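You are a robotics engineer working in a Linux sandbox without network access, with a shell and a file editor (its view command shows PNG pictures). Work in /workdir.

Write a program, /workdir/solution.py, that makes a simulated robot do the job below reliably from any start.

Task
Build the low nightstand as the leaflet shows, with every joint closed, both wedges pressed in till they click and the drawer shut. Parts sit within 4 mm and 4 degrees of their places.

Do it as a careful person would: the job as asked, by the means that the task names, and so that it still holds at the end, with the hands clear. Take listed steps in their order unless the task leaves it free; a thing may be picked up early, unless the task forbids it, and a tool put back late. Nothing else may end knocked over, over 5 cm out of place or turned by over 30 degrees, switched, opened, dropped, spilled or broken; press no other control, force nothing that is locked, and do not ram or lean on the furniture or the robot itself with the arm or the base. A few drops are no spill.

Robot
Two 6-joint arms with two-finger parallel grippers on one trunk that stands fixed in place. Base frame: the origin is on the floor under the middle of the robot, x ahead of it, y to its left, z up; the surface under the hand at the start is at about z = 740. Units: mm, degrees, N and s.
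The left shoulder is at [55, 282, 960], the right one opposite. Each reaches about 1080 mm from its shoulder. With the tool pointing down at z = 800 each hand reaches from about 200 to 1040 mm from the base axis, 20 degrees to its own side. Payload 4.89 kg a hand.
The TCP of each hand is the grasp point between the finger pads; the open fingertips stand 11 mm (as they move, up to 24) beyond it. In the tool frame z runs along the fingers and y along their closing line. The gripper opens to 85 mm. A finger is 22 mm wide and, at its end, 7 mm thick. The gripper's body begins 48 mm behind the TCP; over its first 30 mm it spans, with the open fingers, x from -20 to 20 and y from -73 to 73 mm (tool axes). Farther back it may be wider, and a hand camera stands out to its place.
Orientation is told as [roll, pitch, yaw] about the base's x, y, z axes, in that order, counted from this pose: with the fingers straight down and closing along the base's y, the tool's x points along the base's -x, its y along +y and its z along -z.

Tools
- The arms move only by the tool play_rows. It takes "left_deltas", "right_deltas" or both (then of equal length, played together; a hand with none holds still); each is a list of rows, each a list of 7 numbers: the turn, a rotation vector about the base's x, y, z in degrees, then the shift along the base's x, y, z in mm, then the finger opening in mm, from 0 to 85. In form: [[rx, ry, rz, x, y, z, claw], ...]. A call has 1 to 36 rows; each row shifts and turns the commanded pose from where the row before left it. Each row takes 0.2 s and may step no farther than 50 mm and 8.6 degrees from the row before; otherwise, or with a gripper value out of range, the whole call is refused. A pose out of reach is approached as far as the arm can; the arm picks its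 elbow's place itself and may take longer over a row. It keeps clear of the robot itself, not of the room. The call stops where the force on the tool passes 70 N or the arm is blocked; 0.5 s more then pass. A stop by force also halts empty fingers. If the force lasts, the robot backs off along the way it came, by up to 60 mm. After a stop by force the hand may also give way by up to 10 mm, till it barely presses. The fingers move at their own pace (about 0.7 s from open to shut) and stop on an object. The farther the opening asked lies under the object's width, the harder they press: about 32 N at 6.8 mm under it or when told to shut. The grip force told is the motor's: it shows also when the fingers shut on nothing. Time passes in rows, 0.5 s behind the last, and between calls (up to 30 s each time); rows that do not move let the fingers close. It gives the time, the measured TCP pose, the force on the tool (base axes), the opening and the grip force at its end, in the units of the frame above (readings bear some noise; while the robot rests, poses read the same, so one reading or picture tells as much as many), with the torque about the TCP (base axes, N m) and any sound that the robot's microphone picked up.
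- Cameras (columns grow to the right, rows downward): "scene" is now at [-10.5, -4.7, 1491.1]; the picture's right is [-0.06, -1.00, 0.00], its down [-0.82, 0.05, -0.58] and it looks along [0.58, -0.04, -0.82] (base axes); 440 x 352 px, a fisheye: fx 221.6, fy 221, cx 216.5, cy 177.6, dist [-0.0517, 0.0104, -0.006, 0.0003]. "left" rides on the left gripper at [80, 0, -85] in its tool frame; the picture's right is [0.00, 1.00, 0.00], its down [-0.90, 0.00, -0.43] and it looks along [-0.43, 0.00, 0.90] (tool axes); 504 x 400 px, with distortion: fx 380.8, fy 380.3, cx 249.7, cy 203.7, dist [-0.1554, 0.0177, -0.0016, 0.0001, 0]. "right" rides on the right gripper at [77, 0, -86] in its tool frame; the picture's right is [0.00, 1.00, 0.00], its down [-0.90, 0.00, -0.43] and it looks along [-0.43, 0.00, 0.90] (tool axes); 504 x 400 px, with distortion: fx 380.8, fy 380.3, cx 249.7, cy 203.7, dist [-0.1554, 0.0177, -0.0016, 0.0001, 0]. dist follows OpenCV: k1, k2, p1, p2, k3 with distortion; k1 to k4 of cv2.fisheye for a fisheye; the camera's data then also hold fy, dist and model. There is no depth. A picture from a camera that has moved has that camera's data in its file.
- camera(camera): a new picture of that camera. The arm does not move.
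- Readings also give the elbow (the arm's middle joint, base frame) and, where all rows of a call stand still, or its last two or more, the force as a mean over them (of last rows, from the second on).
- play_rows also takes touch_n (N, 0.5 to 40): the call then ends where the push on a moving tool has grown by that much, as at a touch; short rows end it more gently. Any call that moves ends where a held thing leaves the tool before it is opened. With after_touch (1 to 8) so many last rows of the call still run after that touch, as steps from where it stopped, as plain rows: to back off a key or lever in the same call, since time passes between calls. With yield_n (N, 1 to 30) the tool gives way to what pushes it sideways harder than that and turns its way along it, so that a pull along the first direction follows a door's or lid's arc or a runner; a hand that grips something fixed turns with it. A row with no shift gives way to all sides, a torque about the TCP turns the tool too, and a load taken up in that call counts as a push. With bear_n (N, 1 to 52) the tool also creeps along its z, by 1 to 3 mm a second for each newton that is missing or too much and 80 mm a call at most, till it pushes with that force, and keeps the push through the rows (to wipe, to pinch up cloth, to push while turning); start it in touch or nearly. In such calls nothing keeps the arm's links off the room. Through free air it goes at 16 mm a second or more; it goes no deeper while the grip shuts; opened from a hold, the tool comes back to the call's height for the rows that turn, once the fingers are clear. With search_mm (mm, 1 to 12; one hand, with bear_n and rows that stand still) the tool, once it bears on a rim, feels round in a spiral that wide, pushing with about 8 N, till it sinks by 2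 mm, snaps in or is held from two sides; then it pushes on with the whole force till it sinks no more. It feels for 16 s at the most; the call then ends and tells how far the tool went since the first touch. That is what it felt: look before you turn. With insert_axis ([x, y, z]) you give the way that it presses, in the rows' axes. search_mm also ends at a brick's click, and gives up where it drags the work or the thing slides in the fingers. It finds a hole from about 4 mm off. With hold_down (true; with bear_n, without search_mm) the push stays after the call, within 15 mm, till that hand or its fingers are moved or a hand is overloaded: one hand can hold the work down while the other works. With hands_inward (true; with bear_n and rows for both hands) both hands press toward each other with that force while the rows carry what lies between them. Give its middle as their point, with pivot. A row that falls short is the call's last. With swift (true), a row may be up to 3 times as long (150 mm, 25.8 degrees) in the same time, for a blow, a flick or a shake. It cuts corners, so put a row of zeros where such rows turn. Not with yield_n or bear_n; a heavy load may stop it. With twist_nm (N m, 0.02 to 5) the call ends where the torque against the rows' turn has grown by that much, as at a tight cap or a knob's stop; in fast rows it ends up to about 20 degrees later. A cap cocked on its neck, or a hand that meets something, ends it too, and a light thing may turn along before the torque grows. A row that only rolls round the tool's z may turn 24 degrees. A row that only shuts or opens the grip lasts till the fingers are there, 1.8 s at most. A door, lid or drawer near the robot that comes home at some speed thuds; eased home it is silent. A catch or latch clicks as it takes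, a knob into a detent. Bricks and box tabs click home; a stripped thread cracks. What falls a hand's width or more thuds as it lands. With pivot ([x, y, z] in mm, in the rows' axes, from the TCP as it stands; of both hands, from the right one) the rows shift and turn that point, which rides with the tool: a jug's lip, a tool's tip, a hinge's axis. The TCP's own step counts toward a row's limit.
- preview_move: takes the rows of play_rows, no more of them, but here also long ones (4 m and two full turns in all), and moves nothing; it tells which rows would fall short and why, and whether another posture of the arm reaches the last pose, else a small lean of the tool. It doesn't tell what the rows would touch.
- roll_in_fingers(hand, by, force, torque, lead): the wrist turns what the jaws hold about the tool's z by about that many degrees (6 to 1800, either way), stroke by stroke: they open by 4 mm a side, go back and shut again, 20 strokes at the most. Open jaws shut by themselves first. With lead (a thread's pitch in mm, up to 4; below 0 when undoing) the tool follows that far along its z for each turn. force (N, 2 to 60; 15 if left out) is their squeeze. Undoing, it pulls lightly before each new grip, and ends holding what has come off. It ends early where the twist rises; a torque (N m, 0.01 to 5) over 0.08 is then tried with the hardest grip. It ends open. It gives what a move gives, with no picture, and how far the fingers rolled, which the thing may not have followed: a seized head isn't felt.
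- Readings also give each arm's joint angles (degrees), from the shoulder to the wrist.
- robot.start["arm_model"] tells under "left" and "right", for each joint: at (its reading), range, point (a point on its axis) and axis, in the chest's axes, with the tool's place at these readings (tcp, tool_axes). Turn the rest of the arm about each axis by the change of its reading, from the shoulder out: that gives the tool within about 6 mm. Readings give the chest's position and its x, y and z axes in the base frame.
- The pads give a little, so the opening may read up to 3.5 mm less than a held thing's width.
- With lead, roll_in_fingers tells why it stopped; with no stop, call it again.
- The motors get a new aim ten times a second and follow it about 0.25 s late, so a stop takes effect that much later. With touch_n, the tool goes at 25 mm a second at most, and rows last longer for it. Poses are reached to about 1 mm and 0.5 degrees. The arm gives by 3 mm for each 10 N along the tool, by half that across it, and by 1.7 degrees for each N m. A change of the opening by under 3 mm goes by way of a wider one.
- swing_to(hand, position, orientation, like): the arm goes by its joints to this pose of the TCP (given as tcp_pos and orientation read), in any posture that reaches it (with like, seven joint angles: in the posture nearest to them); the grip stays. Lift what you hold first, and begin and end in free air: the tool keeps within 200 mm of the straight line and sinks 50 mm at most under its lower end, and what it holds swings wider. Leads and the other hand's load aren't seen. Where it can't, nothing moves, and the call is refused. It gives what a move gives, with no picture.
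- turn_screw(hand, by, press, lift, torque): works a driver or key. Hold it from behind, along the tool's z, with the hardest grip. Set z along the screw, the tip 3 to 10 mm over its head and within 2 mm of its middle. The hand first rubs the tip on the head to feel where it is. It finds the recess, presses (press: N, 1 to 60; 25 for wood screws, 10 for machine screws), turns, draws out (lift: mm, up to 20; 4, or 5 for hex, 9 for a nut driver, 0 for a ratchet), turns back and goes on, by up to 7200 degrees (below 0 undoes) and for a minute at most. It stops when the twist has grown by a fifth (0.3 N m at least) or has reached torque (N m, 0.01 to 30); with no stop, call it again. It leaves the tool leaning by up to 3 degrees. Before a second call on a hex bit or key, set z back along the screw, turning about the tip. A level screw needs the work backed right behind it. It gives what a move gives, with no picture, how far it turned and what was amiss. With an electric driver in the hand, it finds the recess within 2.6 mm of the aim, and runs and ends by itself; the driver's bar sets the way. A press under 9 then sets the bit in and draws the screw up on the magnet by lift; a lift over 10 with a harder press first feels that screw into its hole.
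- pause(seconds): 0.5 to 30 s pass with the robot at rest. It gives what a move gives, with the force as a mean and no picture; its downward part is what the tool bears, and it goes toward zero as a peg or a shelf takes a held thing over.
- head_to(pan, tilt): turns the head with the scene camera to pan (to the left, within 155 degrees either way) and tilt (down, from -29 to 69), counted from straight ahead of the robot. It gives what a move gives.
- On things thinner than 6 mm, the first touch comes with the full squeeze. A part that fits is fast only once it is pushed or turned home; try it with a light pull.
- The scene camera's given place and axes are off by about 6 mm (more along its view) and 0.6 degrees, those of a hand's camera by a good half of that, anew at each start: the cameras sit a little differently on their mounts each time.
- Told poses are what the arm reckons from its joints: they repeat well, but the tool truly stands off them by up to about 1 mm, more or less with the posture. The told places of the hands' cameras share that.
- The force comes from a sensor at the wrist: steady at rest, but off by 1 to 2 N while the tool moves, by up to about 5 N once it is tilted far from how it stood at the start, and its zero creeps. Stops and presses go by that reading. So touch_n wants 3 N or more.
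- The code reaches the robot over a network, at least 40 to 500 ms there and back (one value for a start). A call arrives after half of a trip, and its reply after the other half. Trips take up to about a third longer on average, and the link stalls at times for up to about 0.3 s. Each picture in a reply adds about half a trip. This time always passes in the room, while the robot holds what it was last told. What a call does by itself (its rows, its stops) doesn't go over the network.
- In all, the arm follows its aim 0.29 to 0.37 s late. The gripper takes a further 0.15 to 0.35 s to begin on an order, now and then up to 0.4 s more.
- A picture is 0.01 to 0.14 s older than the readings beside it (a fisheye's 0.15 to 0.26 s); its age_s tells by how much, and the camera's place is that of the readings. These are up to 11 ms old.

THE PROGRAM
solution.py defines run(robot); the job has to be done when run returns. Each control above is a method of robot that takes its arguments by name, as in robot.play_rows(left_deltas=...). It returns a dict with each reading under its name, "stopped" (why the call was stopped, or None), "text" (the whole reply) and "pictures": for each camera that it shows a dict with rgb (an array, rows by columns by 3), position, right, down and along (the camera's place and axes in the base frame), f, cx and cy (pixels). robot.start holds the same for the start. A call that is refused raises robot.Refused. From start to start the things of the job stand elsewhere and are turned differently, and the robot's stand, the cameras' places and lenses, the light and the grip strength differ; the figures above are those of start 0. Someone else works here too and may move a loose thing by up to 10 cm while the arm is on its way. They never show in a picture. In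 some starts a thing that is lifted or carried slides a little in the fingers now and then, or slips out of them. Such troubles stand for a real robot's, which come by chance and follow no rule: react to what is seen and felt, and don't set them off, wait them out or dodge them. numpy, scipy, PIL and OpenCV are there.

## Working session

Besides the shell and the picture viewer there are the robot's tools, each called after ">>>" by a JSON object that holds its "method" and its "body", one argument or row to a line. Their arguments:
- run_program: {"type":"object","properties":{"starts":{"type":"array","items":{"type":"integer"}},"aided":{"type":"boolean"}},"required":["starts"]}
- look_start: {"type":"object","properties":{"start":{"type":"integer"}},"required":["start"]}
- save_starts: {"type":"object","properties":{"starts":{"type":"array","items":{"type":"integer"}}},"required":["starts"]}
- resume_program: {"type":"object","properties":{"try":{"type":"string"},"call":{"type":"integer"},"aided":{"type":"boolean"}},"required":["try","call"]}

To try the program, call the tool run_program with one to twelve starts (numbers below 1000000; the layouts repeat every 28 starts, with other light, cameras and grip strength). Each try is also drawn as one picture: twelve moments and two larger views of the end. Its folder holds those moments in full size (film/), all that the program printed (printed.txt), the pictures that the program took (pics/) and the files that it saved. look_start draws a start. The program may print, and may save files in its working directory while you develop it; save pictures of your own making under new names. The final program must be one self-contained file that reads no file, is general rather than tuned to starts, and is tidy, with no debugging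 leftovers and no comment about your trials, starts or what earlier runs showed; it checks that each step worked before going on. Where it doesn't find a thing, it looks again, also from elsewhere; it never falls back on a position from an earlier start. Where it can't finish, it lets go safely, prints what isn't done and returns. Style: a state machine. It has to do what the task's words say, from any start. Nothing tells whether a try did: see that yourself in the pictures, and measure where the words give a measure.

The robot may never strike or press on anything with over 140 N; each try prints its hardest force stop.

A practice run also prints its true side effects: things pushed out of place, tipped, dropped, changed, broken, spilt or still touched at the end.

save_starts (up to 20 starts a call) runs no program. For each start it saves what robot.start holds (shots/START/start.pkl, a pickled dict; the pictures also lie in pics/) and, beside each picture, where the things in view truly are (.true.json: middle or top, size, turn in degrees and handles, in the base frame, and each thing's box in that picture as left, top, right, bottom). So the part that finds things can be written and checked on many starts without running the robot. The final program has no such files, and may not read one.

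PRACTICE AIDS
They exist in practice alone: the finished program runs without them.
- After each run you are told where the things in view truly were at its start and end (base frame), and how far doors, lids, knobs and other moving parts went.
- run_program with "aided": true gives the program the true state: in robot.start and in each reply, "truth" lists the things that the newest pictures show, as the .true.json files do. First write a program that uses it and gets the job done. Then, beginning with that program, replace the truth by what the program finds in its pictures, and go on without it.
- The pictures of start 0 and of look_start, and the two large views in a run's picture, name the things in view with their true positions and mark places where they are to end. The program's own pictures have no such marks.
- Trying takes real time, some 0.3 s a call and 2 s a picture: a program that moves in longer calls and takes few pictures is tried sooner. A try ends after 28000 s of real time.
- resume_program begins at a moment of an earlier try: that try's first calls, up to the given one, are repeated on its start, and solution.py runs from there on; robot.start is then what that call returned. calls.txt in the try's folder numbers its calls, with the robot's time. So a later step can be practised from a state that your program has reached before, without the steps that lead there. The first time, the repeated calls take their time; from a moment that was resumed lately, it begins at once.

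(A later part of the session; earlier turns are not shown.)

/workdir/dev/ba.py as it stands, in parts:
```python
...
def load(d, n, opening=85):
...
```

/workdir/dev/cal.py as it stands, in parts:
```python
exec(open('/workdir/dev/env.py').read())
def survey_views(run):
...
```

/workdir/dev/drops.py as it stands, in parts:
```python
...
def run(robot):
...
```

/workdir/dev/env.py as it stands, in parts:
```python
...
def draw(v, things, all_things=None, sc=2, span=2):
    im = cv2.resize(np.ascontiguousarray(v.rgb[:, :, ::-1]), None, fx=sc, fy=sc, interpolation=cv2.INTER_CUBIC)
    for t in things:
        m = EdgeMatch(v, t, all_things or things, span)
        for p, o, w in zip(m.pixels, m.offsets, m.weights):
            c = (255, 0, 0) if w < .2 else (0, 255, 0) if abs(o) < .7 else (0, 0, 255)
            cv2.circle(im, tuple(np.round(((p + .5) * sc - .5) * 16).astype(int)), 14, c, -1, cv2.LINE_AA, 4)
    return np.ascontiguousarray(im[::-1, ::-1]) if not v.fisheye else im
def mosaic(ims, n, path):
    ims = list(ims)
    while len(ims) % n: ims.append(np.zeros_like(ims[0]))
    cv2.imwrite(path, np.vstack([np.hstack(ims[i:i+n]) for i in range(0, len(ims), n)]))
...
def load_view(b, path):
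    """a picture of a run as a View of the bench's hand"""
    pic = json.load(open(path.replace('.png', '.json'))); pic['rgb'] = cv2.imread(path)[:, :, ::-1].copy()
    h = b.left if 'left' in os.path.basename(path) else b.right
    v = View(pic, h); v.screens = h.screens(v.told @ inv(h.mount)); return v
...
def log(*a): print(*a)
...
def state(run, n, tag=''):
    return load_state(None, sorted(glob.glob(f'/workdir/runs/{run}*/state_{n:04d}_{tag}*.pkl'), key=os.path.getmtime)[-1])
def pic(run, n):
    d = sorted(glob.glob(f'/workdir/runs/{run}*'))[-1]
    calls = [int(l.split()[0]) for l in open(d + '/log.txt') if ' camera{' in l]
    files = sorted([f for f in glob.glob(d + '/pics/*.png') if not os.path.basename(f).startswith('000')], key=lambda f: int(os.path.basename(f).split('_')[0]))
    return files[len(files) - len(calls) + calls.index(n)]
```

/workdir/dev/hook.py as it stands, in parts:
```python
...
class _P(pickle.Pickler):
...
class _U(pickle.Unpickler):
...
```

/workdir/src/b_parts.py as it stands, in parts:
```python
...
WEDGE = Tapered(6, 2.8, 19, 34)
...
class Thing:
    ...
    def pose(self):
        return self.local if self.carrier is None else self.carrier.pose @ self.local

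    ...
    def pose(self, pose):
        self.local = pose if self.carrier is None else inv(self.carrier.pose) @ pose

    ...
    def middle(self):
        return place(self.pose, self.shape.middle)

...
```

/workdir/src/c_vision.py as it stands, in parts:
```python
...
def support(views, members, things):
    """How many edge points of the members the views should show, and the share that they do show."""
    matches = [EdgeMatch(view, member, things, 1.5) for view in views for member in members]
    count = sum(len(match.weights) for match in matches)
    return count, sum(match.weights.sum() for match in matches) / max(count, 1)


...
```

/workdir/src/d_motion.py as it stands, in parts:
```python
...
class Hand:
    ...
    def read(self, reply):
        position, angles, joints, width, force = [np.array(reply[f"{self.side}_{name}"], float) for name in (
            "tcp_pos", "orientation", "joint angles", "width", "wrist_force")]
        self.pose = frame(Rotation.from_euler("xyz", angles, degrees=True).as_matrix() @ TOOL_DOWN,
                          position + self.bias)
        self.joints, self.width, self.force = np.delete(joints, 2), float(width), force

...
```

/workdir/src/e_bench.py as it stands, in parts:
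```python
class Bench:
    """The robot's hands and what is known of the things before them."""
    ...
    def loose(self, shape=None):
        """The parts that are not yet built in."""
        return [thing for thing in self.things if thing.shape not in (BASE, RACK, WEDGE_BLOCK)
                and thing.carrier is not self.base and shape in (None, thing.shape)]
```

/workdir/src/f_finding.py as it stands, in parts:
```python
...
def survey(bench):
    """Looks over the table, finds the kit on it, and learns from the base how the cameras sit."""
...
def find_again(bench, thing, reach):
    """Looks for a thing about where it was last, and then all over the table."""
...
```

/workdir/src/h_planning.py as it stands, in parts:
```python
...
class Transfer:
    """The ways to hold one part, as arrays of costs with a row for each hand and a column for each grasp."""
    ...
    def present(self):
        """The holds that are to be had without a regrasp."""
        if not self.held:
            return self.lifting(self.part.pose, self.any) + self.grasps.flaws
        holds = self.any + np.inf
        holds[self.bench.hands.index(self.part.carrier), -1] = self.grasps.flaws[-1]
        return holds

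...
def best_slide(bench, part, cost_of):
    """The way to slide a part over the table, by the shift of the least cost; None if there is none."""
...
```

```bash
cd /workdir; cat > dev/rs.py <<'E'
exec(open('/workdir/dev/env.py').read())
def fresh(run):
    s = int(run.split('start')[1])
    class R: start = pickle.load(open(f'/workdir/shots/{s % 28}/start.pkl', 'rb'))
    b = Bench(R)
    d = sorted(glob.glob(f'/workdir/runs/{run}'))[-1]
    calls = [int(l.split()[0]) for l in open(d + '/log.txt') if ' camera{' in l]
    return b, calls
def pic_(run, n):
    d = f'/workdir/runs/{run}'
    calls = [int(l.split()[0]) for l in open(d + '/log.txt') if ' camera{' in l]
    files = sorted([f for f in glob.glob(d + '/pics/*.png') if not os.path.basename(f).startswith('000')], key=lambda f: int(os.path.basename(f).split('_')[0]))
    return files[len(files) - len(calls) + calls.index(n)]
def resurvey(run):
    global overview
    b, calls = fresh(run)
    views = [load_view(b, pic_(run, n)) for n in calls if n <= 26]
    overview = lambda bench: list(views)
    t0 = time.process_time()
    try: survey(b)
    except Trouble as e: print('TROUBLE', e)
    print(run, '%.0fs' % (time.process_time() - t0), [h.mount_error.round(1) for h in b.hands])
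    return b, views, calls
E
cat > /tmp/t.py <<'E'
exec(open('/workdir/dev/rs.py').read())
_rec = recognise
def recognise(views, thing, others, zone, *a):
    r = _rec(views, thing, others, zone, *a); print(thing.name, r, thing.middle.round(), support(views, [thing], others + [thing]), [h.mount_error.round(1) for h in views[0].hand.bench.hands]); return r
def recognise_anywhere(*a): return False
b, views, calls = resurvey('037_start8')
b, views, calls = resurvey('036_start8')
E
python /tmp/t.py
```

```text
base True [ 914. -117.  759.] (363, np.float64(0.3038749360781115)) [array([0., 0., 0., 0., 0., 0.]), array([0., 0., 0., 0., 0., 0.])]
wedge block True [ 753. -112.  750.] (376, np.float64(0.7258555803354466)) [array([-2.4,  5.2, 10. ,  0.2,  0.2, -0. ]), array([ 1.5,  0.7,  5.2, -0.1,  0.3, -0.1])]
left side arm True [ 816. -576.  765.] (1281, np.float64(0.7391666082585339)) [array([-2.4,  5.2, 10. ,  0.2,  0.2, -0. ]), array([ 1.5,  0.7,  5.2, -0.1,  0.3, -0.1])]
right side arm True [ 972. -559.  765.] (1229, np.float64(0.7930743787419008)) [array([-2.4,  5.2, 10. ,  0.2,  0.2, -0. ]), array([ 1.5,  0.7,  5.2, -0.1,  0.3, -0.1])]
post True [ 927. -320.  755.] (1701, np.float64(0.5312781396924947)) [array([-2.4,  5.2, 10. ,  0.2,  0.2, -0. ]), array([ 1.5,  0.7,  5.2, -0.1,  0.3, -0.1])]
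post True [ 904. -387.  755.] (1273, np.float64(0.48060479243043797)) [array([-2.4,  5.2, 10. ,  0.2,  0.2, -0. ]), array([ 1.5,  0.7,  5.2, -0.1,  0.3, -0.1])]
top panel True [901. 245. 860.] (1572, np.float64(0.4642150919739833)) [array([-2.4,  5.2, 10. ,  0.2,  0.2, -0. ]), array([ 1.5,  0.7,  5.2, -0.1,  0.3, -0.1])]
drawer True [985. 404. 790.] (1262, np.float64(0.6836120244101455)) [array([-2.4,  5.2, 10. ,  0.2,  0.2, -0. ]), array([ 1.5,  0.7,  5.2, -0.1,  0.3, -0.1])]
back board True [900. 196. 791.] (622, np.float64(0.7301028077825625)) [array([-2.4,  5.2, 10. ,  0.2,  0.2, -0. ]), array([ 1.5,  0.7,  5.2, -0.1,  0.3, -0.1])]
back board True [900. 145. 791.] (755, np.float64(0.5255654122661798)) [array([-2.4,  5.2, 10. ,  0.2,  0.2, -0. ]), array([ 1.5,  0.7,  5.2, -0.1,  0.3, -0.1])]
back board True [900.  95. 791.] (772, np.float64(0.5571046338492328)) [array([-2.4,  5.2, 10. ,  0.2,  0.2, -0. ]), array([ 1.5,  0.7,  5.2, -0.1,  0.3, -0.1])]
037_start8 47s [array([-0.4,  3.5,  9.8,  0.1,  0.3, -0.2]), array([ 2.4,  1.6,  6.3, -0.1,  0.5, -0.3])]
base True [ 915. -117.  759.] (361, np.float64(0.4533212561298979)) [array([0., 0., 0., 0., 0., 0.]), array([0., 0., 0., 0., 0., 0.])]
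wedge block True [ 754. -110.  750.] (377, np.float64(0.8385329376033732)) [array([-0.9,  4.8,  9.9,  0.2,  0.3, -0.1]), array([ 3.7,  0.9,  6.5, -0.2,  0.4, -0.3])]
left side arm True [ 819. -574.  765.] (1298, np.float64(0.785468262588)) [array([-0.9,  4.8,  9.9,  0.2,  0.3, -0.1]), array([ 3.7,  0.9,  6.5, -0.2,  0.4, -0.3])]
right side arm True [ 974. -557.  765.] (1217, np.float64(0.8185755551531833)) [array([-0.9,  4.8,  9.9,  0.2,  0.3, -0.1]), array([ 3.7,  0.9,  6.5, -0.2,  0.4, -0.3])]
post True [ 928. -318.  755.] (1710, np.float64(0.6717562900328997)) [array([-0.9,  4.8,  9.9,  0.2,  0.3, -0.1]), array([ 3.7,  0.9,  6.5, -0.2,  0.4, -0.3])]
post True [ 906. -384.  755.] (1257, np.float64(0.705926298742173)) [array([-0.9,  4.8,  9.9,  0.2,  0.3, -0.1]), array([ 3.7,  0.9,  6.5, -0.2,  0.4, -0.3])]
top panel True [900. 247. 861.] (1550, np.float64(0.5761537351142516)) [array([-0.9,  4.8,  9.9,  0.2,  0.3, -0.1]), array([ 3.7,  0.9,  6.5, -0.2,  0.4, -0.3])]
drawer True [984. 406. 790.] (1280, np.float64(0.8489867960036612)) [array([-0.9,  4.8,  9.9,  0.2,  0.3, -0.1]), array([ 3.7,  0.9,  6.5, -0.2,  0.4, -0.3])]
back board True [900. 197. 791.] (624, np.float64(0.7327358532061646)) [array([-0.9,  4.8,  9.9,  0.2,  0.3, -0.1]), array([ 3.7,  0.9,  6.5, -0.2,  0.4, -0.3])]
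back board True [900. 147. 791.] (771, np.float64(0.6516449970625102)) [array([-0.9,  4.8,  9.9,  0.2,  0.3, -0.1]), array([ 3.7,  0.9,  6.5, -0.2,  0.4, -0.3])]
back board True [901.  97. 791.] (763, np.float64(0.6467842210146113)) [array([-0.9,  4.8,  9.9,  0.2,  0.3, -0.1]), array([ 3.7,  0.9,  6.5, -0.2,  0.4, -0.3])]
036_start8 45s [array([-0.4,  3.5,  9.8,  0.1,  0.3, -0.3]), array([ 2.4,  1.7,  6.3, -0.1,  0.5, -0.3])]
```

```bash
cd /workdir; cat > /tmp/t.py <<'E'
exec(open('/workdir/dev/rs.py').read())
run = sys.argv[1]
b, views, calls = resurvey(run)
print([(t.name, round(support(views, [t], b.things)[1], 2)) for t in b.things])
class B: pass
with open(f'/tmp/{run}.pkl', 'wb') as f:
    b.robot = None
    for h in b.hands: h.robot = None
    _P(f).dump(b)
E
sed -n 1,32p src/e_bench.py; (python /tmp/t.py 037_start7 & python /tmp/t.py 037_start11; wait); python - <<'E'
exec(open('/workdir/dev/rs.py').read())
ims=[cv2.imread(pic_('037_start7',n))[::-1,::-1] for n in (39,42,45)]+[cv2.imread(pic_('037_start11',n))[::-1,::-1] for n in (38,41,44)]
mosaic(ims,3,'/tmp/a.png'); print('ok')
E
```

```text
class Bench:
    """The robot's hands and what is known of the things before them."""

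    def __init__(self, robot):
        self.robot = robot
        self.left, self.right = self.hands = Hand(self, "left"), Hand(self, "right")
        self.furniture = [Thing("table", TABLE, np.eye(4)), Thing("backdrop", BACKDROP, np.eye(4))]
        self.things, self.base = [], None
        self.attempt, self.failed = None, []   # (hand, pose) at the start of the latest piece of work, and of failed ones
        self.clicks = 0

    def call(self, control, **arguments):
        try:
            reply = getattr(self.robot, control)(**arguments)
        except self.robot.Refused as refusal:
            raise Trouble(f"{control} was refused: {refusal}") from refusal
        self.clicks += bool(re.search("heard.*(click|snap)", reply["text"]))
        if "left_tcp_pos" in reply:
            for hand in self.hands:
                hand.read(reply)
        return reply

    def solids(self, without=()):
        return Solids.joined([Solids.of(thing.shape, thing.pose)
                              for thing in self.furniture + self.things if thing not in without])

    def loose(self, shape=None):
        """The parts that are not yet built in."""
        return [thing for thing in self.things if thing.shape not in (BASE, RACK, WEDGE_BLOCK)
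                and thing.carrier is not self.base and shape in (None, thing.shape)]
037_start11 41s [array([ 0.5,  2.2,  3.2,  0.2,  0.3, -0.2]), array([ 1.3,  2.8,  0.7, -0. , -0.1, -0.2])]
[('base', np.float64(0.91)), ('wedge block', np.float64(0.94)), ('left side arm', np.float64(0.8)), ('right side arm', np.float64(0.77)), ('post', np.float64(0.81)), ('post', np.float64(0.84)), ('top panel', np.float64(0.86)), ('drawer', np.float64(0.91)), ('back board', np.float64(0.88)), ('back board', np.float64(0.86)), ('back board', np.float64(0.77)), ('wedge', np.float64(0.92)), ('wedge', np.float64(0.9)), ('rack', np.float64(0.83))]
037_start7 42s [array([-0.6,  0.4, -7.6,  0. , -0. ,  0. ]), array([ 2. ,  2.8, -6.8,  0. ,  0.6, -0.3])]
[('base', np.float64(0.92)), ('wedge block', np.float64(0.93)), ('left side arm', np.float64(0.86)), ('right side arm', np.float64(0.86)), ('post', np.float64(0.91)), ('post', np.float64(0.86)), ('top panel', np.float64(0.84)), ('drawer', np.float64(0.88)), ('back board', np.float64(0.87)), ('back board', np.float64(0.81)), ('back board', np.float64(0.72)), ('wedge', np.float64(0.86)), ('wedge', np.float64(0.89)), ('rack', np.float64(0.83))]
ok
```

View /tmp/a.png

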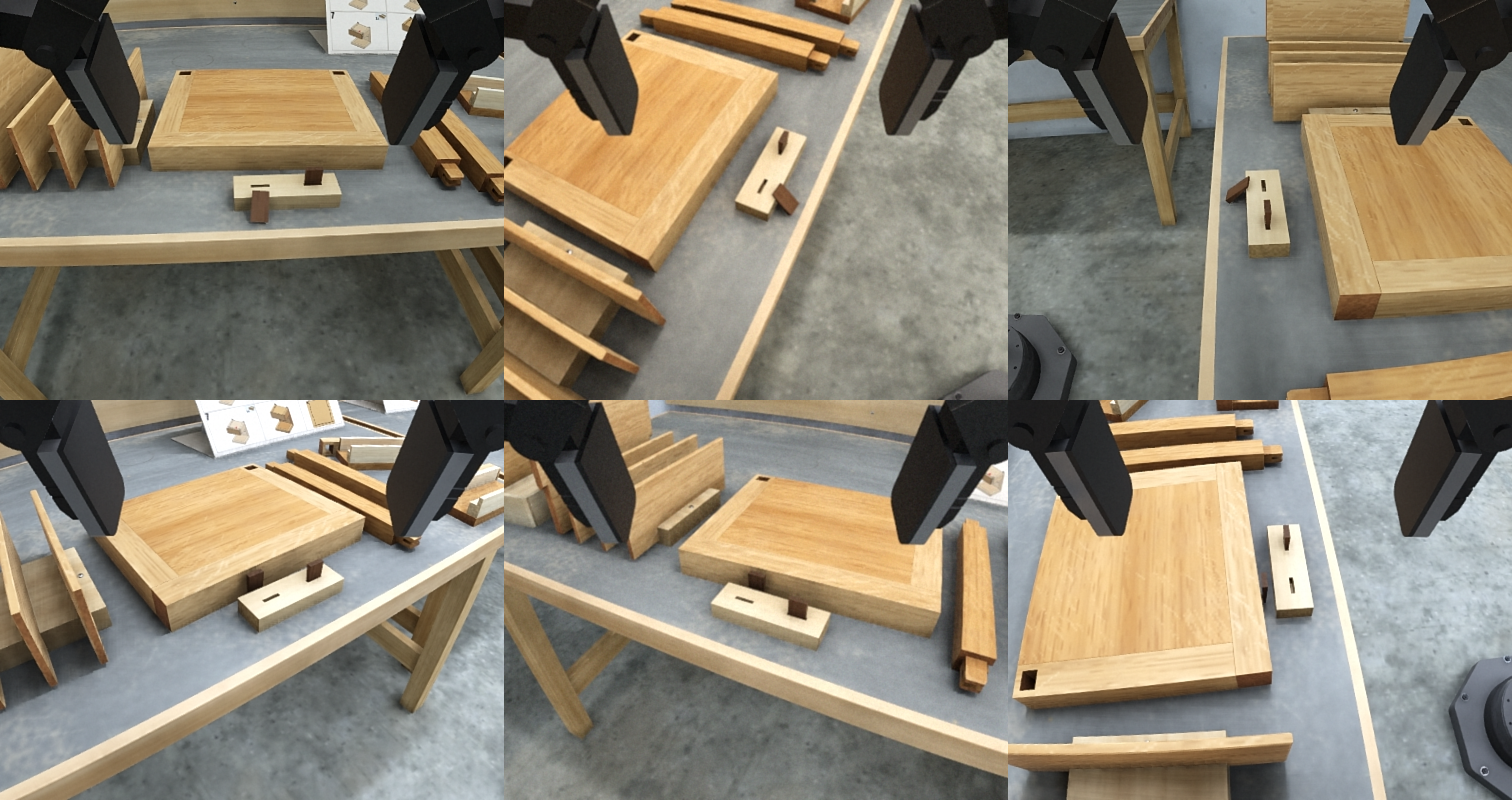

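```bash
cd /workdir; cat src/b_parts.py src/g_grasps.py; cat src/h_planning.py
```

```text
# ---------------------------------------------------------------------------
# The parts, each in the axes of the finished nightstand: x to its back, y to its left, z up
# ---------------------------------------------------------------------------
BASE = Shape([(-125, 125, -150, 150, 0, 38)],
             [(102, 118, 123, 143, 3, 38), (102, 118, -143, -123, 3, 38), (-95, 125, -116, 116, 0, 16)])
POST = Shape([(-15, 15, -17, 17, 0, 270), (-8, 8, -10, 10, -34, 298)],
             [(-4.4, 4.4, 10, 17, 0, 270), (-2.3, 2.3, -10, 10, 282, 298)])
BOARD = Shape([(-4, 4, -122, 122, 0, 90)])
ARM_SOLIDS = [(-216, 15, -17, 17, 0, 28), (-216, -15.2, -17, -1, -80, 0), (-211, -20, -1, 27, -10, 0),
              (-215, -20, -1, 33, -80, -73), (-215, -20, -1, 17.5, -73, -60)]
ARM_CUTS = [(-8.2, 8.2, -10.3, 10.3, 0, 28), (-140, -60, 9, 17, 0, 28)]
RIGHT_ARM = Shape(ARM_SOLIDS, ARM_CUTS)
LEFT_ARM = Shape(mirrored(ARM_SOLIDS), mirrored(ARM_CUTS))
WEDGE = Tapered(6, 2.8, 19, 34)
PANEL = Shape([(-114.5, 114.5, -114.5, 114.5, 0, 14), (-37, 37, 114.5, 122.5, 0, 14), (-37, 37, -122.5, -114.5, 0, 14)])
DRAWER = Shape([(-18, 0, -150, 150, 0, 99.5), (0, 195, -112.8, 112.8, 0, 52)], [(0, 187, -104.5, 104.5, 5, 52)])
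WEDGE_BLOCK = Shape([(-20, 20, -60, 60, 0, 20)])
PANEL_SLOT = 75.0
RACK = Shape([(-70, 70, -100, 100, 0, 27)],
             [(-70, 70, y - 4.5, y + 4.5, 6, 27) for y in (-75, -25, 25)] + [(-70, 70, PANEL_SLOT - 7.5, PANEL_SLOT + 7.5, 6, 27)])
TABLE_Z = 740.0
TABLE = Shape([(690, 1400, -740, 553, TABLE_Z - 60, TABLE_Z)])
BACKDROP = Shape([(1175, 1400, -740, -100, TABLE_Z, 1150), (1350, 1400, -900, 900, TABLE_Z, 1800)])


class Thing:
    """Something on the table, or in a hand, or seated in the base (its carrier)."""

    def __init__(self, name, shape, pose):
        self.name, self.shape, self.local, self.carrier = name, shape, pose, None
        self.rested = None                   # where it lay before it was picked up
        self.clamped = self.held_width = 0   # the width between the faces that are gripped, and the opening read

    @property
    def pose(self):
        return self.local if self.carrier is None else self.carrier.pose @ self.local

    @pose.setter
    def pose(self, pose):
        self.local = pose if self.carrier is None else inv(self.carrier.pose) @ pose

    @property
    def middle(self):
        return place(self.pose, self.shape.middle)

    @property
    def corners(self):
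        return place(self.pose, self.shape.corners)

    def strayed(self, pose):
        """How far the corner has moved that has moved most since the thing had this pose."""
        return norm(self.corners - place(pose, self.shape.corners), axis=1).max()

    def pass_to(self, carrier):
        pose = self.pose
        self.carrier = carrier
        self.pose = pose


# ---------------------------------------------------------------------------
# Grasps
# ---------------------------------------------------------------------------
DENSITY = 7.3e-6      # N/mm3
PAD_TWIST = 230.0     # N mm that the whole pads hold about their closing line
BACK_OFF, LIFT = 66.0, 40.0
FINGER_GAP = 8.0      # the least that the fingers are opened beyond a part's width


class Grasps:
    """Tool poses in a part's frame, from clamps: (closing axis, box whose two faces the pads press)."""

    def __init__(self, shape, clamps, spacing, farthest=65.0, least_cover=0.3, nipping=False):
        self.shape, self.clamps = shape, [(axis, np.sort(np.reshape(box, (3, 2)))) for axis, box in clamps]
        found = [self._from_clamp(*clamp, spacing, farthest, least_cover) for clamp in self.clamps]
        found += [self._from_clamp(*self.clamps[-1], spacing, farthest, 0.03, -1.3, 180)] * nipping
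        self.poses, self.widths, self.covers, self.twists = [np.concatenate(column) for column in zip(*found)]
        self.margins = np.full(len(self.poses), 2.5)

    def _contacts(self, poses, axis, box):
        """The share of the pads that lies on a clamp, and a vector that, dotted with the upward direction
        in the part's frame, gives the share of their hold that the part's weight takes up by twisting."""
        tip = tip_reach(np.ptp(box[axis]))
        pad = np.array([(x * PAD_WIDTH, 0, tip - z * PAD_LENGTH, 1)
                        for x in np.linspace(-0.42, 0.42, 6) for z in np.linspace(0.04, 0.96, 13)])
        points = (poses @ pad.T)[:, :3]
        touching = ((points > box[:, :1]) & (points < box[:, 1:])).all(1, keepdims=True) + 1e-6
        covers, centres = touching.mean((1, 2)), (points * touching).sum(2) / touching.sum(2)
        moments = np.cross(poses[:, :3, 1], self.shape.centroid - centres) * DENSITY * self.shape.volume
        return covers, moments / (PAD_TWIST * np.sqrt(np.maximum(covers, 0.1)))[:, None]

    def _from_clamp(self, axis, box, spacing, farthest, least_cover, depth=9, angle=15):
        width = float(np.ptp(box[axis]))
        b, c = np.delete(np.eye(3), axis, 0)
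        grid = [np.unique(np.clip(middle + np.arange(-20, 21) * step, low + 3, high - 3))
                for middle, step, (low, high) in zip(self.shape.centroid, spacing, box)]
        grid[axis] = [box[axis].mean()]
        spots = np.array(list(itertools.product(*grid)))
        spots = spots[norm(np.delete(spots - self.shape.centroid, axis, 1), axis=1) <= farthest]
        poses = np.array([frame(np.column_stack([np.cross(y, z), y, z]), spot - (tip_reach(width) - depth) * z)
                          for z in [np.cos(a) * b + np.sin(a) * c for a in np.radians(np.arange(0, 360, angle))]
                          for y in (np.cross(b, c), np.cross(c, b)) for spot in spots])
        covers, twists = self._contacts(poses, axis, box)
        keep = covers >= least_cover
        part = Solids.of(self.shape, np.eye(4))
        for spare, back, least in ((1, 0, 0.0), (FINGER_GAP, 0, 2.0), (FINGER_GAP, 20, 2.0), (FINGER_GAP, 45, 2.0)):
            tools = poses[keep] @ shift(z=-back)
            hand, camera = [Solids.of(shape, tools) for shape in (hand_shape(round(width + spare)), CAMERA_SHAPE)]
            keep[keep] = (hand.clearance(part, 3) >= least) & (camera.clearance(part, 8) >= 6)
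        return poses[keep], np.full(keep.sum(), width), covers[keep], twists[keep]

    def with_held(self, part):
        """These grasps and, as the last, the very one in which the part is held."""
        pose, extended = inv(part.local)[None], copy.copy(self)
        contacts = [self._contacts(pose, axis, box) for axis, box in self.clamps if abs(pose[0, axis, 1]) > 0.7]
        covers, twists = max(contacts, key=lambda contact: contact[0][0])
        for name, last in zip(("poses", "widths", "covers", "twists", "margins"),
                              (pose, [part.clamped], covers, twists, [0.0])):
            setattr(extended, name, np.concatenate([getattr(self, name), last]))
        return extended

    @property
    def flaws(self):
        """The cost that each grasp has wherever it is used."""
        return 2 * (1 - self.covers) + 4 * (self.covers < 0.1) + np.minimum(norm(self.twists, axis=1), 1) ** 2

    def reach_costs(self, arm, chosen, poses):
        """The joint angles and a cost for each of the part's poses and each chosen grasp, whatever is in the way."""
        joints, slack = arm.joints((poses[:, None] @ self.poses[chosen]).reshape(-1, 4, 4))
        slack, strain = slack.reshape(len(poses), -1), np.abs(poses[:, 2, :3] @ self.twists[chosen].T)
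        margins = self.margins[chosen]
        costs = np.maximum(14 - slack, 0) / 7 + 2 * strain ** 2
        costs[(slack < margins - 1) | (strain > 0.9 - 0.1 * margins)] = np.inf
        return joints.reshape(len(poses), -1, 6), costs

    def costs(self, arm, among, poses, obstacles):
        """For each grasp among those marked, the cost of holding the part so at all of the poses and of
        letting go at the first; infinite where that cannot be done."""
        chosen, out = np.flatnonzero(among), np.full(len(among), np.inf)
        if not len(chosen):
            return out
        joints, costs = self.reach_costs(arm, chosen, np.array(poses))
        backed, slack = arm.joints(poses[0] @ self.poses[chosen] @ shift(z=-BACK_OFF))
        joints, costs = np.concatenate([joints, backed[None]]), costs.max(0)
        costs[(slack < 0) | (np.ptp(joints, axis=0).max(1) > 90)] = np.inf
        for width, (stage, at) in itertools.product(np.unique(self.widths[chosen]), enumerate(joints)):
            rows = np.flatnonzero(np.isfinite(costs) & (self.widths[chosen] == width))
            if len(rows):
                gaps = Space(arm, obstacles, width + FINGER_GAP * (stage in (0, len(poses)))).clearance(at[rows], 10)
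                if stage < len(poses):
                    own = Solids.joined(arm.links(at[rows])).clearance(Solids.of(self.shape, poses[stage]), 15)
                    gaps = np.minimum(gaps, own - 5)
                costs[rows] += np.where(gaps < self.margins[chosen[rows]], np.inf, (10 - gaps) ** 2 / 50 / (1 + stage))
        out[chosen] = costs
        return out


ARM_CLAMPS = [(1, (-60, 15, -17, 17, 0, 28)), (1, (-140, -60, -17, 9, 0, 28)), (1, (-216, -140, -17, 17, 0, 28)),
              (2, (-211, -20, -1, 17, -10, 28))]


@functools.lru_cache(None)
def grasps_of(shape):
    if shape is POST:
        return Grasps(shape, [(axis, (-15, 15, -17, 17, 0, 270)) for axis in (0, 1)], (6, 7, 12), 75, 0.4)
    if shape is BOARD:
        return Grasps(shape, [(0, shape.boxes[0])], (1, 12, 9), 115)
    if shape in (RIGHT_ARM, LEFT_ARM):
        axes, boxes = zip(*ARM_CLAMPS)
        return Grasps(shape, list(zip(axes, boxes if shape is RIGHT_ARM else mirrored(boxes))), (6, 3, 3), 62)
    if shape is WEDGE:
        return Grasps(shape, [(axis, (-3, 3, -9.5, 9.5, 0, 34)) for axis in (0, 1)], (9, 6, 3), least_cover=0.12, nipping=True)
    if shape is PANEL:
        return Grasps(shape, [(2, shape.boxes[0])], (10, 15, 1), 116, 0.8)
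    return Grasps(shape, [(0, (-18, 0, -150, 150, 0, 99.5))], (1, 8, 6), 60, 0.8)


# ---------------------------------------------------------------------------
# Planning how a part gets into the grasp that its joint needs
# ---------------------------------------------------------------------------
REGRASP_COST = 3.0
Regrasp = collections.namedtuple("Regrasp", "hold station taken")   # taken: the other hand's grasp in a hand-over
Slide = collections.namedtuple("Slide", "part hand tool by")
HAND_BALLS = np.array([(0, 18, 8, 14), (0, -18, 8, 14), (0, 26, -22, 18), (0, -26, -22, 18), (0, 40, -62, 30),
                       (0, -40, -62, 30), (0, 0, -100, 42), (0, 0, -170, 45), (84, 0, -99, 30)], float)


def best_of(costs):
    """The (hand, grasp) indices of the least cost."""
    return tuple(map(int, np.unravel_index(costs.argmin(), costs.shape)))


class Transfer:
    """The ways to hold one part, as arrays of costs with a row for each hand and a column for each grasp."""

    def __init__(self, bench, part):
        self.bench, self.part, self.held = bench, part, isinstance(part.carrier, Hand)
        self.grasps = grasps_of(part.shape).with_held(part) if self.held else grasps_of(part.shape)
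        self.obstacles = bench.solids([part])
        self.any = np.zeros((2, len(self.grasps.poses)))

    def along(self, poses, among):
        """The costs of holding the part at all the poses, for the holds whose cost so far is finite."""
        return np.array([self.grasps.costs(hand.arm, np.isfinite(row), poses, self.obstacles)
                         + hand.misgivings(poses[-1] @ self.grasps.poses)
                         for hand, row in zip(self.bench.hands, among)])

    def lifting(self, pose, among):
        return self.along([pose, moved(pose, LIFT * Z)], among)

    def rolling(self, pose):
        """The costs of holds in which the wrist has to roll the long way round to bring the part to a pose."""
        rolls = [[hand.arm.joints(end @ self.grasps.poses)[0][:, 5] for hand in self.bench.hands] for end in (self.part.pose, pose)]
        return (np.abs(np.subtract(*rolls)) > 190) * (0.3 + norm(self.grasps.twists, axis=1))

    def later(self, stations):
        """Where the part, put at these stations, will be when it is taken again."""
        return stations

    lifting_later = lifting

    def present(self):
        """The holds that are to be had without a regrasp."""
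        if not self.held:
            return self.lifting(self.part.pose, self.any) + self.grasps.flaws
        holds = self.any + np.inf
        holds[self.bench.hands.index(self.part.carrier), -1] = self.grasps.flaws[-1]
        return holds

    def _clear(self, poses, least, obstacles=None):
        return Solids.of(self.part.shape, poses).clearance(obstacles or self.obstacles, least + 1) >= least

    def resting_places(self):
        """Poses in which the part could be put down, on the table or on the base."""
        shape, random, count = self.part.shape, np.random.default_rng(1), 14000
        spots = np.column_stack([random.uniform(TABLE.low[0] + 45, 980, count),
                                 random.uniform(TABLE.low[1] + 80, TABLE.high[1] - 80, count), np.full(count, TABLE_Z)])
        spots[:1000] = place(self.bench.base.pose, random.uniform(-1, 1, (1000, 3)) * (70, 90, 0) + BASE.high[2] * Z)
        rests = np.array([shape.lying(rotation, np.zeros(3)) for rotation, steadiness in shape.rests if steadiness > 14])
        poses = np.tile(np.eye(4), (count, 1, 1))
        poses[:, :3, :3], poses[:, :3, 3] = turn(np.outer(random.uniform(0, 360, count), Z)), spots
        poses = poses @ rests[random.integers(len(rests), size=count)]
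        return poses[(spots[:, 0] > TABLE.low[0] + 40) & self._clear(shift(z=14) @ poses, 12)]

    def meeting_places(self):
        """Poses over the table in which the part could pass from hand to hand."""
        random, count = np.random.default_rng(2), 2500
        rotations = (turn(np.outer(random.uniform(0, 90, count), Z)) @ turn(np.outer(random.choice([0, 0, 30, 45], count), Y))
                     @ Rotation.create_group("O").as_matrix()[random.integers(24, size=count)])
        poses = np.tile(np.eye(4), (count, 1, 1))
        poses[:, :3, :3] = rotations
        poses[:, :3, 3] = (random.uniform((TABLE.low[0] + 90, -200, TABLE_Z + 130), (900, 150, TABLE_Z + 320), (count, 3))
                           - rotations @ self.part.shape.centroid)
        return poses[self._clear(poses, 30)]

    def _bounds(self, stations, holds, resting):
        """For each station and hand, about the least that one of the holds costs there."""
        bounds, random = np.full((len(stations), 2), np.inf), np.random.default_rng(3)
        for side, hand in enumerate(self.bench.hands):
            chosen = np.flatnonzero(np.isfinite(holds[side]))
            chosen = chosen[np.argsort(holds[side, chosen] + random.uniform(0, 2.5, len(chosen)))[:160]]
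            for rows in np.array_split(np.arange(len(stations)), len(stations) // 600 + 1) if len(chosen) else ():
< truncated lines 266-292 >
...None])
        for side, giver in enumerate(self.bench.hands):
            given, taken = np.flatnonzero(np.isfinite(before[side])), np.flatnonzero(np.isfinite(after[1 - side]))
            if not len(given) or not len(taken):
                continue
            balls = [(grasps.poses[rows, :3, :3] @ HAND_BALLS[:, :3].T + grasps.poses[rows, :3, 3:]).astype(np.float32)
                     for rows in (given, taken)]
            overlap = np.array([(HAND_BALLS[:, 3] + HAND_BALLS[:, 3:] - norm(ball[:, :, None] - balls[1][:, :, None],
                                                                         axis=1)).max((1, 2)) for ball in balls[0]])
            pairs = before[side, given, None] + (after + wanted)[1 - side, taken] + 0.2 * np.maximum(overlap + 8, 0)
            joints = giver.other.arm.joints(station @ grasps.poses[taken])[0]
            for grasp in given[np.argsort(pairs.min(1))[:2]]:
                body = giver.solids(giver.arm.joints((station @ grasps.poses[grasp])[None])[0][0],
                                    grasps.widths[grasp] + FINGER_GAP)
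                gaps = Space(giver.other.arm, body, grasps.widths[taken].max() + FINGER_GAP).clearance(joints, 25)
                costs = self.any + np.inf
                costs[1 - side, taken] = (before[side, grasp] + after[1 - side, taken]
                                          + np.where(gaps < 6, np.inf, (25 - gaps) ** 2 / 300))
                yield (side, int(grasp)), costs

    def regrasps(self, holds, wanted, widely=False, kinds=(True, False)):
        """The costs of the wanted holds that one regrasp leads to, and for each that regrasp.
        Either the best is sought, or widely for many."""
        reached, moves, wanted = self.any + np.inf, {}, wanted + self.grasps.flaws
        if self.held:
            wanted[:, -1] = np.inf
        for resting in kinds:
            stations = self.resting_places if resting else self.meeting_places
            detours = REGRASP_COST + norm(stations[:, :3, :3] @ self.part.shape.middle + stations[:, :3, 3]
                                          - self.part.middle, axis=1) / 800
            before, after = self._bounds(stations, holds, resting), self._bounds(self.later(stations), wanted, resting)
            bounds = detours + (before.min(1) + after.min(1) if resting else (before + after[:, ::-1]).min(1))
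            order = np.argsort(bounds + np.random.default_rng(4).uniform(0, 6 if widely else 0.8, len(bounds)))
            found = 0
            for at in order[np.isfinite(bounds[order])][:150]:
                way = self._by_setting_down if resting else self._by_handing_over
                for hold, costs in way(stations[at], holds, wanted):
                    costs = costs + detours[at] + self.grasps.flaws
                    for key in map(tuple, np.argwhere(costs < reached).tolist()):
                        moves[key] = Regrasp(hold, stations[at], None if resting else key[1])
                    reached, found = np.minimum(reached, costs), found + np.isfinite(costs).any()
                if found >= (30 if widely else 12):
                    break
        return reached, moves

    def first_step(self, wanted):
        """The hold to begin with and the regrasp to follow it, with no station if none is needed.
        None if two regrasps do not lead to a wanted hold."""
        holds = self.present()
        if not np.isfinite(holds).any() or not np.isfinite(wanted).any():
            return None
        step, cost = Regrasp(best_of(holds + wanted), None, None), (holds + wanted).min()
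        if cost > holds.min() + (wanted + self.grasps.flaws).min() + REGRASP_COST + 1:
            once, moves = self.regrasps(holds, wanted)
            if (once + wanted).min() < cost:
                step, cost = moves[best_of(once + wanted)], (once + wanted).min()
        if not np.isfinite(cost):
            some = np.random.default_rng(5).random(self.any.shape) < 700 / self.any.shape[1]
            once, moves = self.regrasps(holds, np.where(some, 0, np.inf), True)
            twice, later = self.regrasps(once, wanted)
            step = moves[later[best_of(twice + wanted)].hold] if later else None
        return step

    def slide_cost(self, by):
        """The cost of lifting the part after it is slid; if that cannot be done, the nearer the better."""
        lifting = (self.lifting(moved(self.part.pose, by), self.any) + self.grasps.flaws).min()
        return min(lifting + norm(by) / 300, 30 + by[0] / 50 if by[0] < -7 else np.inf)


# ---------------------------------------------------------------------------
# Planning work with the shut fingertips
# ---------------------------------------------------------------------------
def fingertips_on(bench, part, spot, inward, by):
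    """The best (hand, tool pose) with the shut fingertips just short of a spot of the part, from which they can
    push inward and go by the shift; None if there is none."""
    across = unit(np.cross(inward, [0.6, 0.8, 0.1]))
    pointings = [(0, inward)] + [(lean, turn(inward * azimuth) @ turn(across * lean) @ inward)
                                 for lean in (12, 22, 30, 38, 46) for azimuth in range(0, 360, 30)]
    leans = np.repeat([lean for lean, _ in pointings], 12)
    tools = np.array([tool_along(spot - (8 + lean / 5) * inward, pointing, across) @ spin(Z, roll) @ shift(z=-tip_reach(0))
                      for lean, pointing in pointings for roll in range(0, 360, 30)])
    stages = [(tools, ()), (tools @ shift(z=-BACK_OFF), ())]
    stages += [(shift(*(share * by + 8 * inward)) @ tools, [part]) for share in np.linspace(0, 1, int(norm(by) / 35) + 2)]
    costs = np.array([leans / 10 + hand.misgivings(tools) + np.zeros(len(tools)) for hand in bench.hands])
    for (row, hand), (poses, without) in itertools.product(zip(costs, bench.hands), stages):
        live = np.flatnonzero(np.isfinite(row))
        if len(live):
            gaps = Space(hand.arm, bench.solids(without), 0).tool_clearance(poses[live], 12)
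            slack = hand.arm.joints(poses[live])[1]
            row[live] += np.where((gaps < 3) | (slack < 3), np.inf, ((12 - gaps) / 6 + (25 - slack).clip(0) / 8) / len(stages))
    side, best = best_of(costs)
    return (bench.hands[side], tools[best]) if np.isfinite(costs).any() else None


def top_spot(part, near):
    """A spot where fingertips from above meet the part's top, near a given point."""
    steps, levels = np.arange(-30, 31, 3.0), np.arange(TABLE_Z, part.corners[:, 2].max(), 1.0)
    columns = np.stack(np.meshgrid(*(near[:2, None] + steps), levels, indexing="ij"), -1)
    filled = part.shape.distance(place(inv(part.pose), columns.reshape(-1, 3))).reshape(columns.shape[:3]) < 0
    tops = (columns[..., 2] * filled).max(2).astype(np.float32)
    highest = (tops >= cv2.dilate(tops, np.ones((9, 9))) - 5) & (tops > 0)
    merits = cv2.GaussianBlur(highest.astype(np.float32), (0, 0), 2) - np.hypot(steps, steps[:, None]) / 100
    i, j = best_of(np.where(highest, -merits, np.inf))
    return np.array([*columns[i, j, 0, :2], tops[i, j] + 0.5])


def best_slide(bench, part, cost_of):
    """The way to slide a part over the table, by the shift of the least cost; None if there is none."""
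    obstacles, centroid, choices = bench.solids([part]), place(part.pose, part.shape.centroid), []
    brink = TABLE.low[0] + (28 if part.shape is BOARD else 65)
    ways = turn(np.outer(range(0, 360, 15), Z)) @ X
    shifts = [length * way for way in ways for length in (30, 50, 75, 105, 150, 210)]
    shifts += [way * (brink - centroid[0]) / way[0] for way in ways if 8 < centroid[0] - brink < -210 * way[0]]
    for by in shifts:
        poses = np.array([moved(part.pose, share * by + 15 * Z) for share in np.linspace(0, 1, 6)])
        gaps, end = Solids.of(part.shape, poses).clearance(obstacles, 12), centroid + by
        if gaps.min() > gaps[0] - 1 and end[0] > brink - 1 and TABLE.low[1] + 65 < end[1] < TABLE.high[1] - 65:
            choices.append((cost_of(by), by))
    for ahead, (cost, by) in itertools.product((0, 35, 60), sorted(choices, key=lambda choice: choice[0])[:12]):
        found = np.isfinite(cost) and fingertips_on(bench, part, top_spot(part, centroid + ahead * unit(by)), -Z, by)
        if found:
            return Slide(part, *found, by)
    return None


def cost_with_base_slid(transfer, joint, by):
    """The cost of a joint once the bare base has been slid by so much."""
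    base, before = transfer.bench.base, transfer.bench.base.pose
    base.pose = moved(before, by)
    cost = joint.costs(Transfer(transfer.bench, transfer.part), transfer.any).min()
    base.pose = before
    return cost + norm(by) / 100


# ---------------------------------------------------------------------------
# Planning how the base is towed to where the arms reach all of the nightstand
# ---------------------------------------------------------------------------
POST_SITE = shift(TABLE.low[0] + 192, -305, TABLE_Z) @ spin(Z, -24)   # for the second post
SITE = shift(TABLE.low[0] + 128, -315, TABLE_Z) @ spin(Z, -87)        # for all that follows
RAIL = [(x, y, 0) for x in (0, 110) for y in (-116, 116)]             # points of the base that must stay on the table
TOWING_GIVE = 4.0      # degrees by which the post's joint and the hand give before the base turns
FRICTION_ARM = 165.0   # the torque that turns the base on the table, over the force that slides it (mm)


def off_site(post, site):
    """How far the base with this post is from a site, as a share of what the work there allows."""
    distance, angle = gap(post.pose, site @ post.local)
    return max(distance / 8, gap(post.carrier.pose, site)[1] / 3.5)


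def towing_torques(poses, post):
    """For each step between poses of the base its length, and the torque on the post over the sliding force (mm)."""
    steps = np.diff([(*pose[:2, 3], np.radians(heading(pose)) * FRICTION_ARM) for pose in poses], axis=0)
    levers, lengths = (poses[1:, :3, :3] + poses[:-1, :3, :3]) @ post.local[:3, 3] / 2, norm(steps, axis=1) + 0.1
    return lengths, (FRICTION_ARM * steps[:, 2] - levers[:, 0] * steps[:, 1] + levers[:, 1] * steps[:, 0]) / lengths


def towing_path(bench, post, start, site):
    """Poses of the base on a short and free way to a site, with little torque on the post."""
    ends = np.array([(*pose[:2, 3], heading(pose)) for pose in (start, site)])
    fixed = Solids.joined([Solids.of(thing.shape, thing.pose) for thing in bench.things if thing.shape in (RACK, WEDGE_BLOCK)])

    def poses_of(inner):
        return np.array([shift(x, y, TABLE_Z) @ spin(Z, angle) for x, y, angle in [ends[0], *inner.reshape(-1, 3), ends[1]]])

    def misfits(inner):
        poses = poses_of(inner)
        lengths, torques = towing_torques(poses, post)
        gaps = Solids.of(BASE, poses).clearance(fixed, 22)
        overhangs = [TABLE.low[0] + 15 - place(pose, RAIL)[:, 0].min() for pose in poses]
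        return np.concatenate([torques * np.sqrt(lengths) / 1500, lengths / 30, (22 - gaps) / 4, np.clip(overhangs, 0, None) / 3])

    return list(poses_of(least_squares(misfits, np.linspace(*ends, 10)[1:-1].ravel(), max_nfev=40).x))


def rides(poses, shape):
    """Which of the poses have the shape resting on the base rather than on the table."""
    return (poses[..., 2, :3] @ shape.corners.T).min(-1) + poses[..., 2, 3] > TABLE_Z + BASE.high[2] / 2


def is_in_the_way(part, path):
    """Whether the base would push the part along the path."""
    gaps = Solids.of(BASE, np.array(path)).clearance(Solids.of(part.shape, part.pose), 9)
    return not rides(part.pose, part.shape) and gaps.min() < 8


class Clearing(Transfer):
    """The ways to put a part aside, or on the base, so that this can be towed along a path."""

    def __init__(self, bench, part, path):
        super().__init__(bench, part)
        self.ride = path[-1] @ inv(path[0])
        self.swept = Solids.joined([Solids.of(BASE, pose) for pose in path])
        stations = self.resting_places[norm(self.resting_places[:, :2, 3] - part.pose[:2, 3], axis=1) < 450]
        riding = rides(stations, part.shape)
        free = riding | self._clear(stations, 20, self.swept)
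        around = bench.solids([thing for thing in bench.things if thing is part or bench.base in (thing, thing.carrier)])
        for pose in path:
            free[riding] &= self._clear(pose @ inv(path[0]) @ stations[riding], 15, around)
        self.resting_places = stations[free]
        bench.base.pose = path[-1]
        self.afterwards = Transfer(bench, part)
        bench.base.pose = path[0]

    def later(self, stations):
        return np.where(rides(stations, self.part.shape)[..., None, None], self.ride @ stations, stations)

    def lifting_later(self, pose, among):
        return self.afterwards.lifting(self.later(pose), among)

    def slide_cost(self, by):
        pose = moved(self.part.pose, by)
        if not self._clear(pose[None], 18, self.swept)[0]:
            return np.inf
        return min((self.afterwards.lifting(pose, self.any) + self.grasps.flaws).min(), 5) / 3 + norm(by) / 100

    def aside(self, joint):
        """The hold and the station, if possible one from which the part can go straight to its joint."""
        base, before, holds = self.bench.base, self.bench.base.pose, self.present()
        base.pose = self.ride @ before
        wanted = joint.costs(self.afterwards, self.any).min(0)
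        base.pose = before
        for goal in (wanted, self.any):
            once, moves = self.regrasps(holds, goal, kinds=[True])
            if moves:
                return moves[best_of(once + goal)]
        return None


def towing_hold(bench, post, path):
    """The hand and the grasp on the post for towing the base, and the leg of the path for which they serve well."""
    grasps, base, table = grasps_of(POST), bench.base, Solids.of(TABLE, np.eye(4))
    low = np.where(grasps.poses[:, 2, 3] < 140, grasps.poses[:, 2, 3] / 100, np.inf)
    own = np.array([low + 4 * (1 - grasps.covers) + hand.misgivings(post.pose @ grasps.poses) for hand in bench.hands])
    worst, choices = np.where(np.isfinite(own), 0, np.inf), []
    for count, (pose, before) in enumerate(zip(path, [path[1], *path]), 1):
        base.pose = pose
        for row, hand in zip(worst, bench.hands):
            row[:] = np.maximum(row, grasps.costs(hand.arm, np.isfinite(row), [post.pose], bench.solids([post])))
            row[np.isinf(grasps.costs(hand.arm, np.isfinite(row), [post.pose, before @ post.local], table))] = np.inf
        if count > 1 and np.isfinite(worst).any():
            choices.append(((worst + own).min() - 0.5 * count - 2 * (count == len(path)), count, *best_of(worst + own)))
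    base.pose = path[0]
    if not choices:
        raise Trouble("there is no hold by which to tow the base")
    _, count, side, grasp = min(choices)
    return bench.hands[side], grasps.poses[grasp], grasps.widths[grasp], path[:count]
```

```bash
cd /workdir; grep -H "TROUBLE" runs/03[0-5]_*/log.txt runs/02[5-9]_*/log.txt | grep -iE "slip|left the|fell" | cut -c1-150; echo; cat > /tmp/t.py <<'E'
exec(open('/workdir/dev/rs.py').read())
run = sys.argv[1]
u = _U(open(f'/tmp/{run}.pkl', 'rb')); u.robot = None; b = u.load()
_, calls = fresh(run)
later = [load_view(b, pic_(run, n)) for n in calls if n > 36]
w = min(b.loose(WEDGE), key=lambda p: abs(p.middle[1])); w.rested = w.pose
k = [0]
def look_around(bench, zone, others, count, taken=()):
    k[0] += count; return later[:k[0]]
overview = lambda b: []
_rec = recognise
def recognise(views, thing, others, zone, *a):
    t0 = time.process_time(); r = _rec(views, thing, others, zone, *a); print(thing.name, r, thing.middle.round(), support(views, [thing], others + [thing]), '%.0fs' % (time.process_time() - t0)); return r
t0 = time.process_time(); find_again(b, w, 200); print('%.0fs' % (time.process_time() - t0), w.pose.round(2))
mosaic([draw(v, [w], b.things, 1) for v in later[:3]], 3, f'/tmp/{run}.png')
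tr = Transfer(b, w); print('present', np.isfinite(tr.present()).sum(1))
print(best_slide(b, w, tr.slide_cost))
with open(f'/tmp/{run}_f.pkl', 'wb') as f: _P(f).dump((b, w))
E
(python /tmp/t.py 037_start7 > /tmp/7.txt 2>&1 & python /tmp/t.py 037_start11 > /tmp/11.txt 2>&1; wait); cat /tmp/7.txt /tmp/11.txt
```

```text
runs/035_start0/log.txt:!! TROUBLE 272 HAND_OVER the back board slipped out of the left hand
runs/035_start0/log.txt:!! TROUBLE 376 PICK_UP the right side arm slipped out of the right hand
runs/035_start14/log.txt:!! TROUBLE 31 PICK_UP the post slipped out of the right hand

wedge False [754. -81. 765.] (45, np.float64(0.19646627474329525)) 0s
wedge False [754. -81. 765.] (66, np.float64(0.2201511972756611)) 16s
wedge True [724. -79. 756.] (104, np.float64(0.6616645043433415)) 49s
66s [[ -0.69  -0.28   0.66 712.23]
 [  0.27  -0.96  -0.11 -77.41]
 [  0.67   0.1    0.74 743.03]
 [  0.     0.     0.     1.  ]]
present [0 0]
None
wedge False [753. -80. 765.] (45, np.float64(0.29051041043358844)) 0s
wedge False [753. -80. 765.] (66, np.float64(0.24990233013684868)) 13s
wedge True [784. -80. 757.] (79, np.float64(0.5941807952168299)) 48s
62s [[ -0.99   0.15  -0.   784.01]
 [ -0.15  -0.99  -0.   -80.01]
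 [ -0.     0.     1.   740.  ]
 [  0.     0.     0.     1.  ]]
present [0 0]
Slide(part=<__main__.Thing object at 0x7f7b07007930>, hand=<__main__.Hand object at 0x7f7af2347390>, tool=array([[  0.27,  -0.82,   0.5 , 771.95],
       [ -0.94,  -0.35,  -0.06, -78.56],
       [  0.22,  -0.45,  -0.87, 808.54],
       [  0.  ,   0.  ,   0.  ,   1.  ]]), by=array([-29.01, 108.27,   0.  ]))
```

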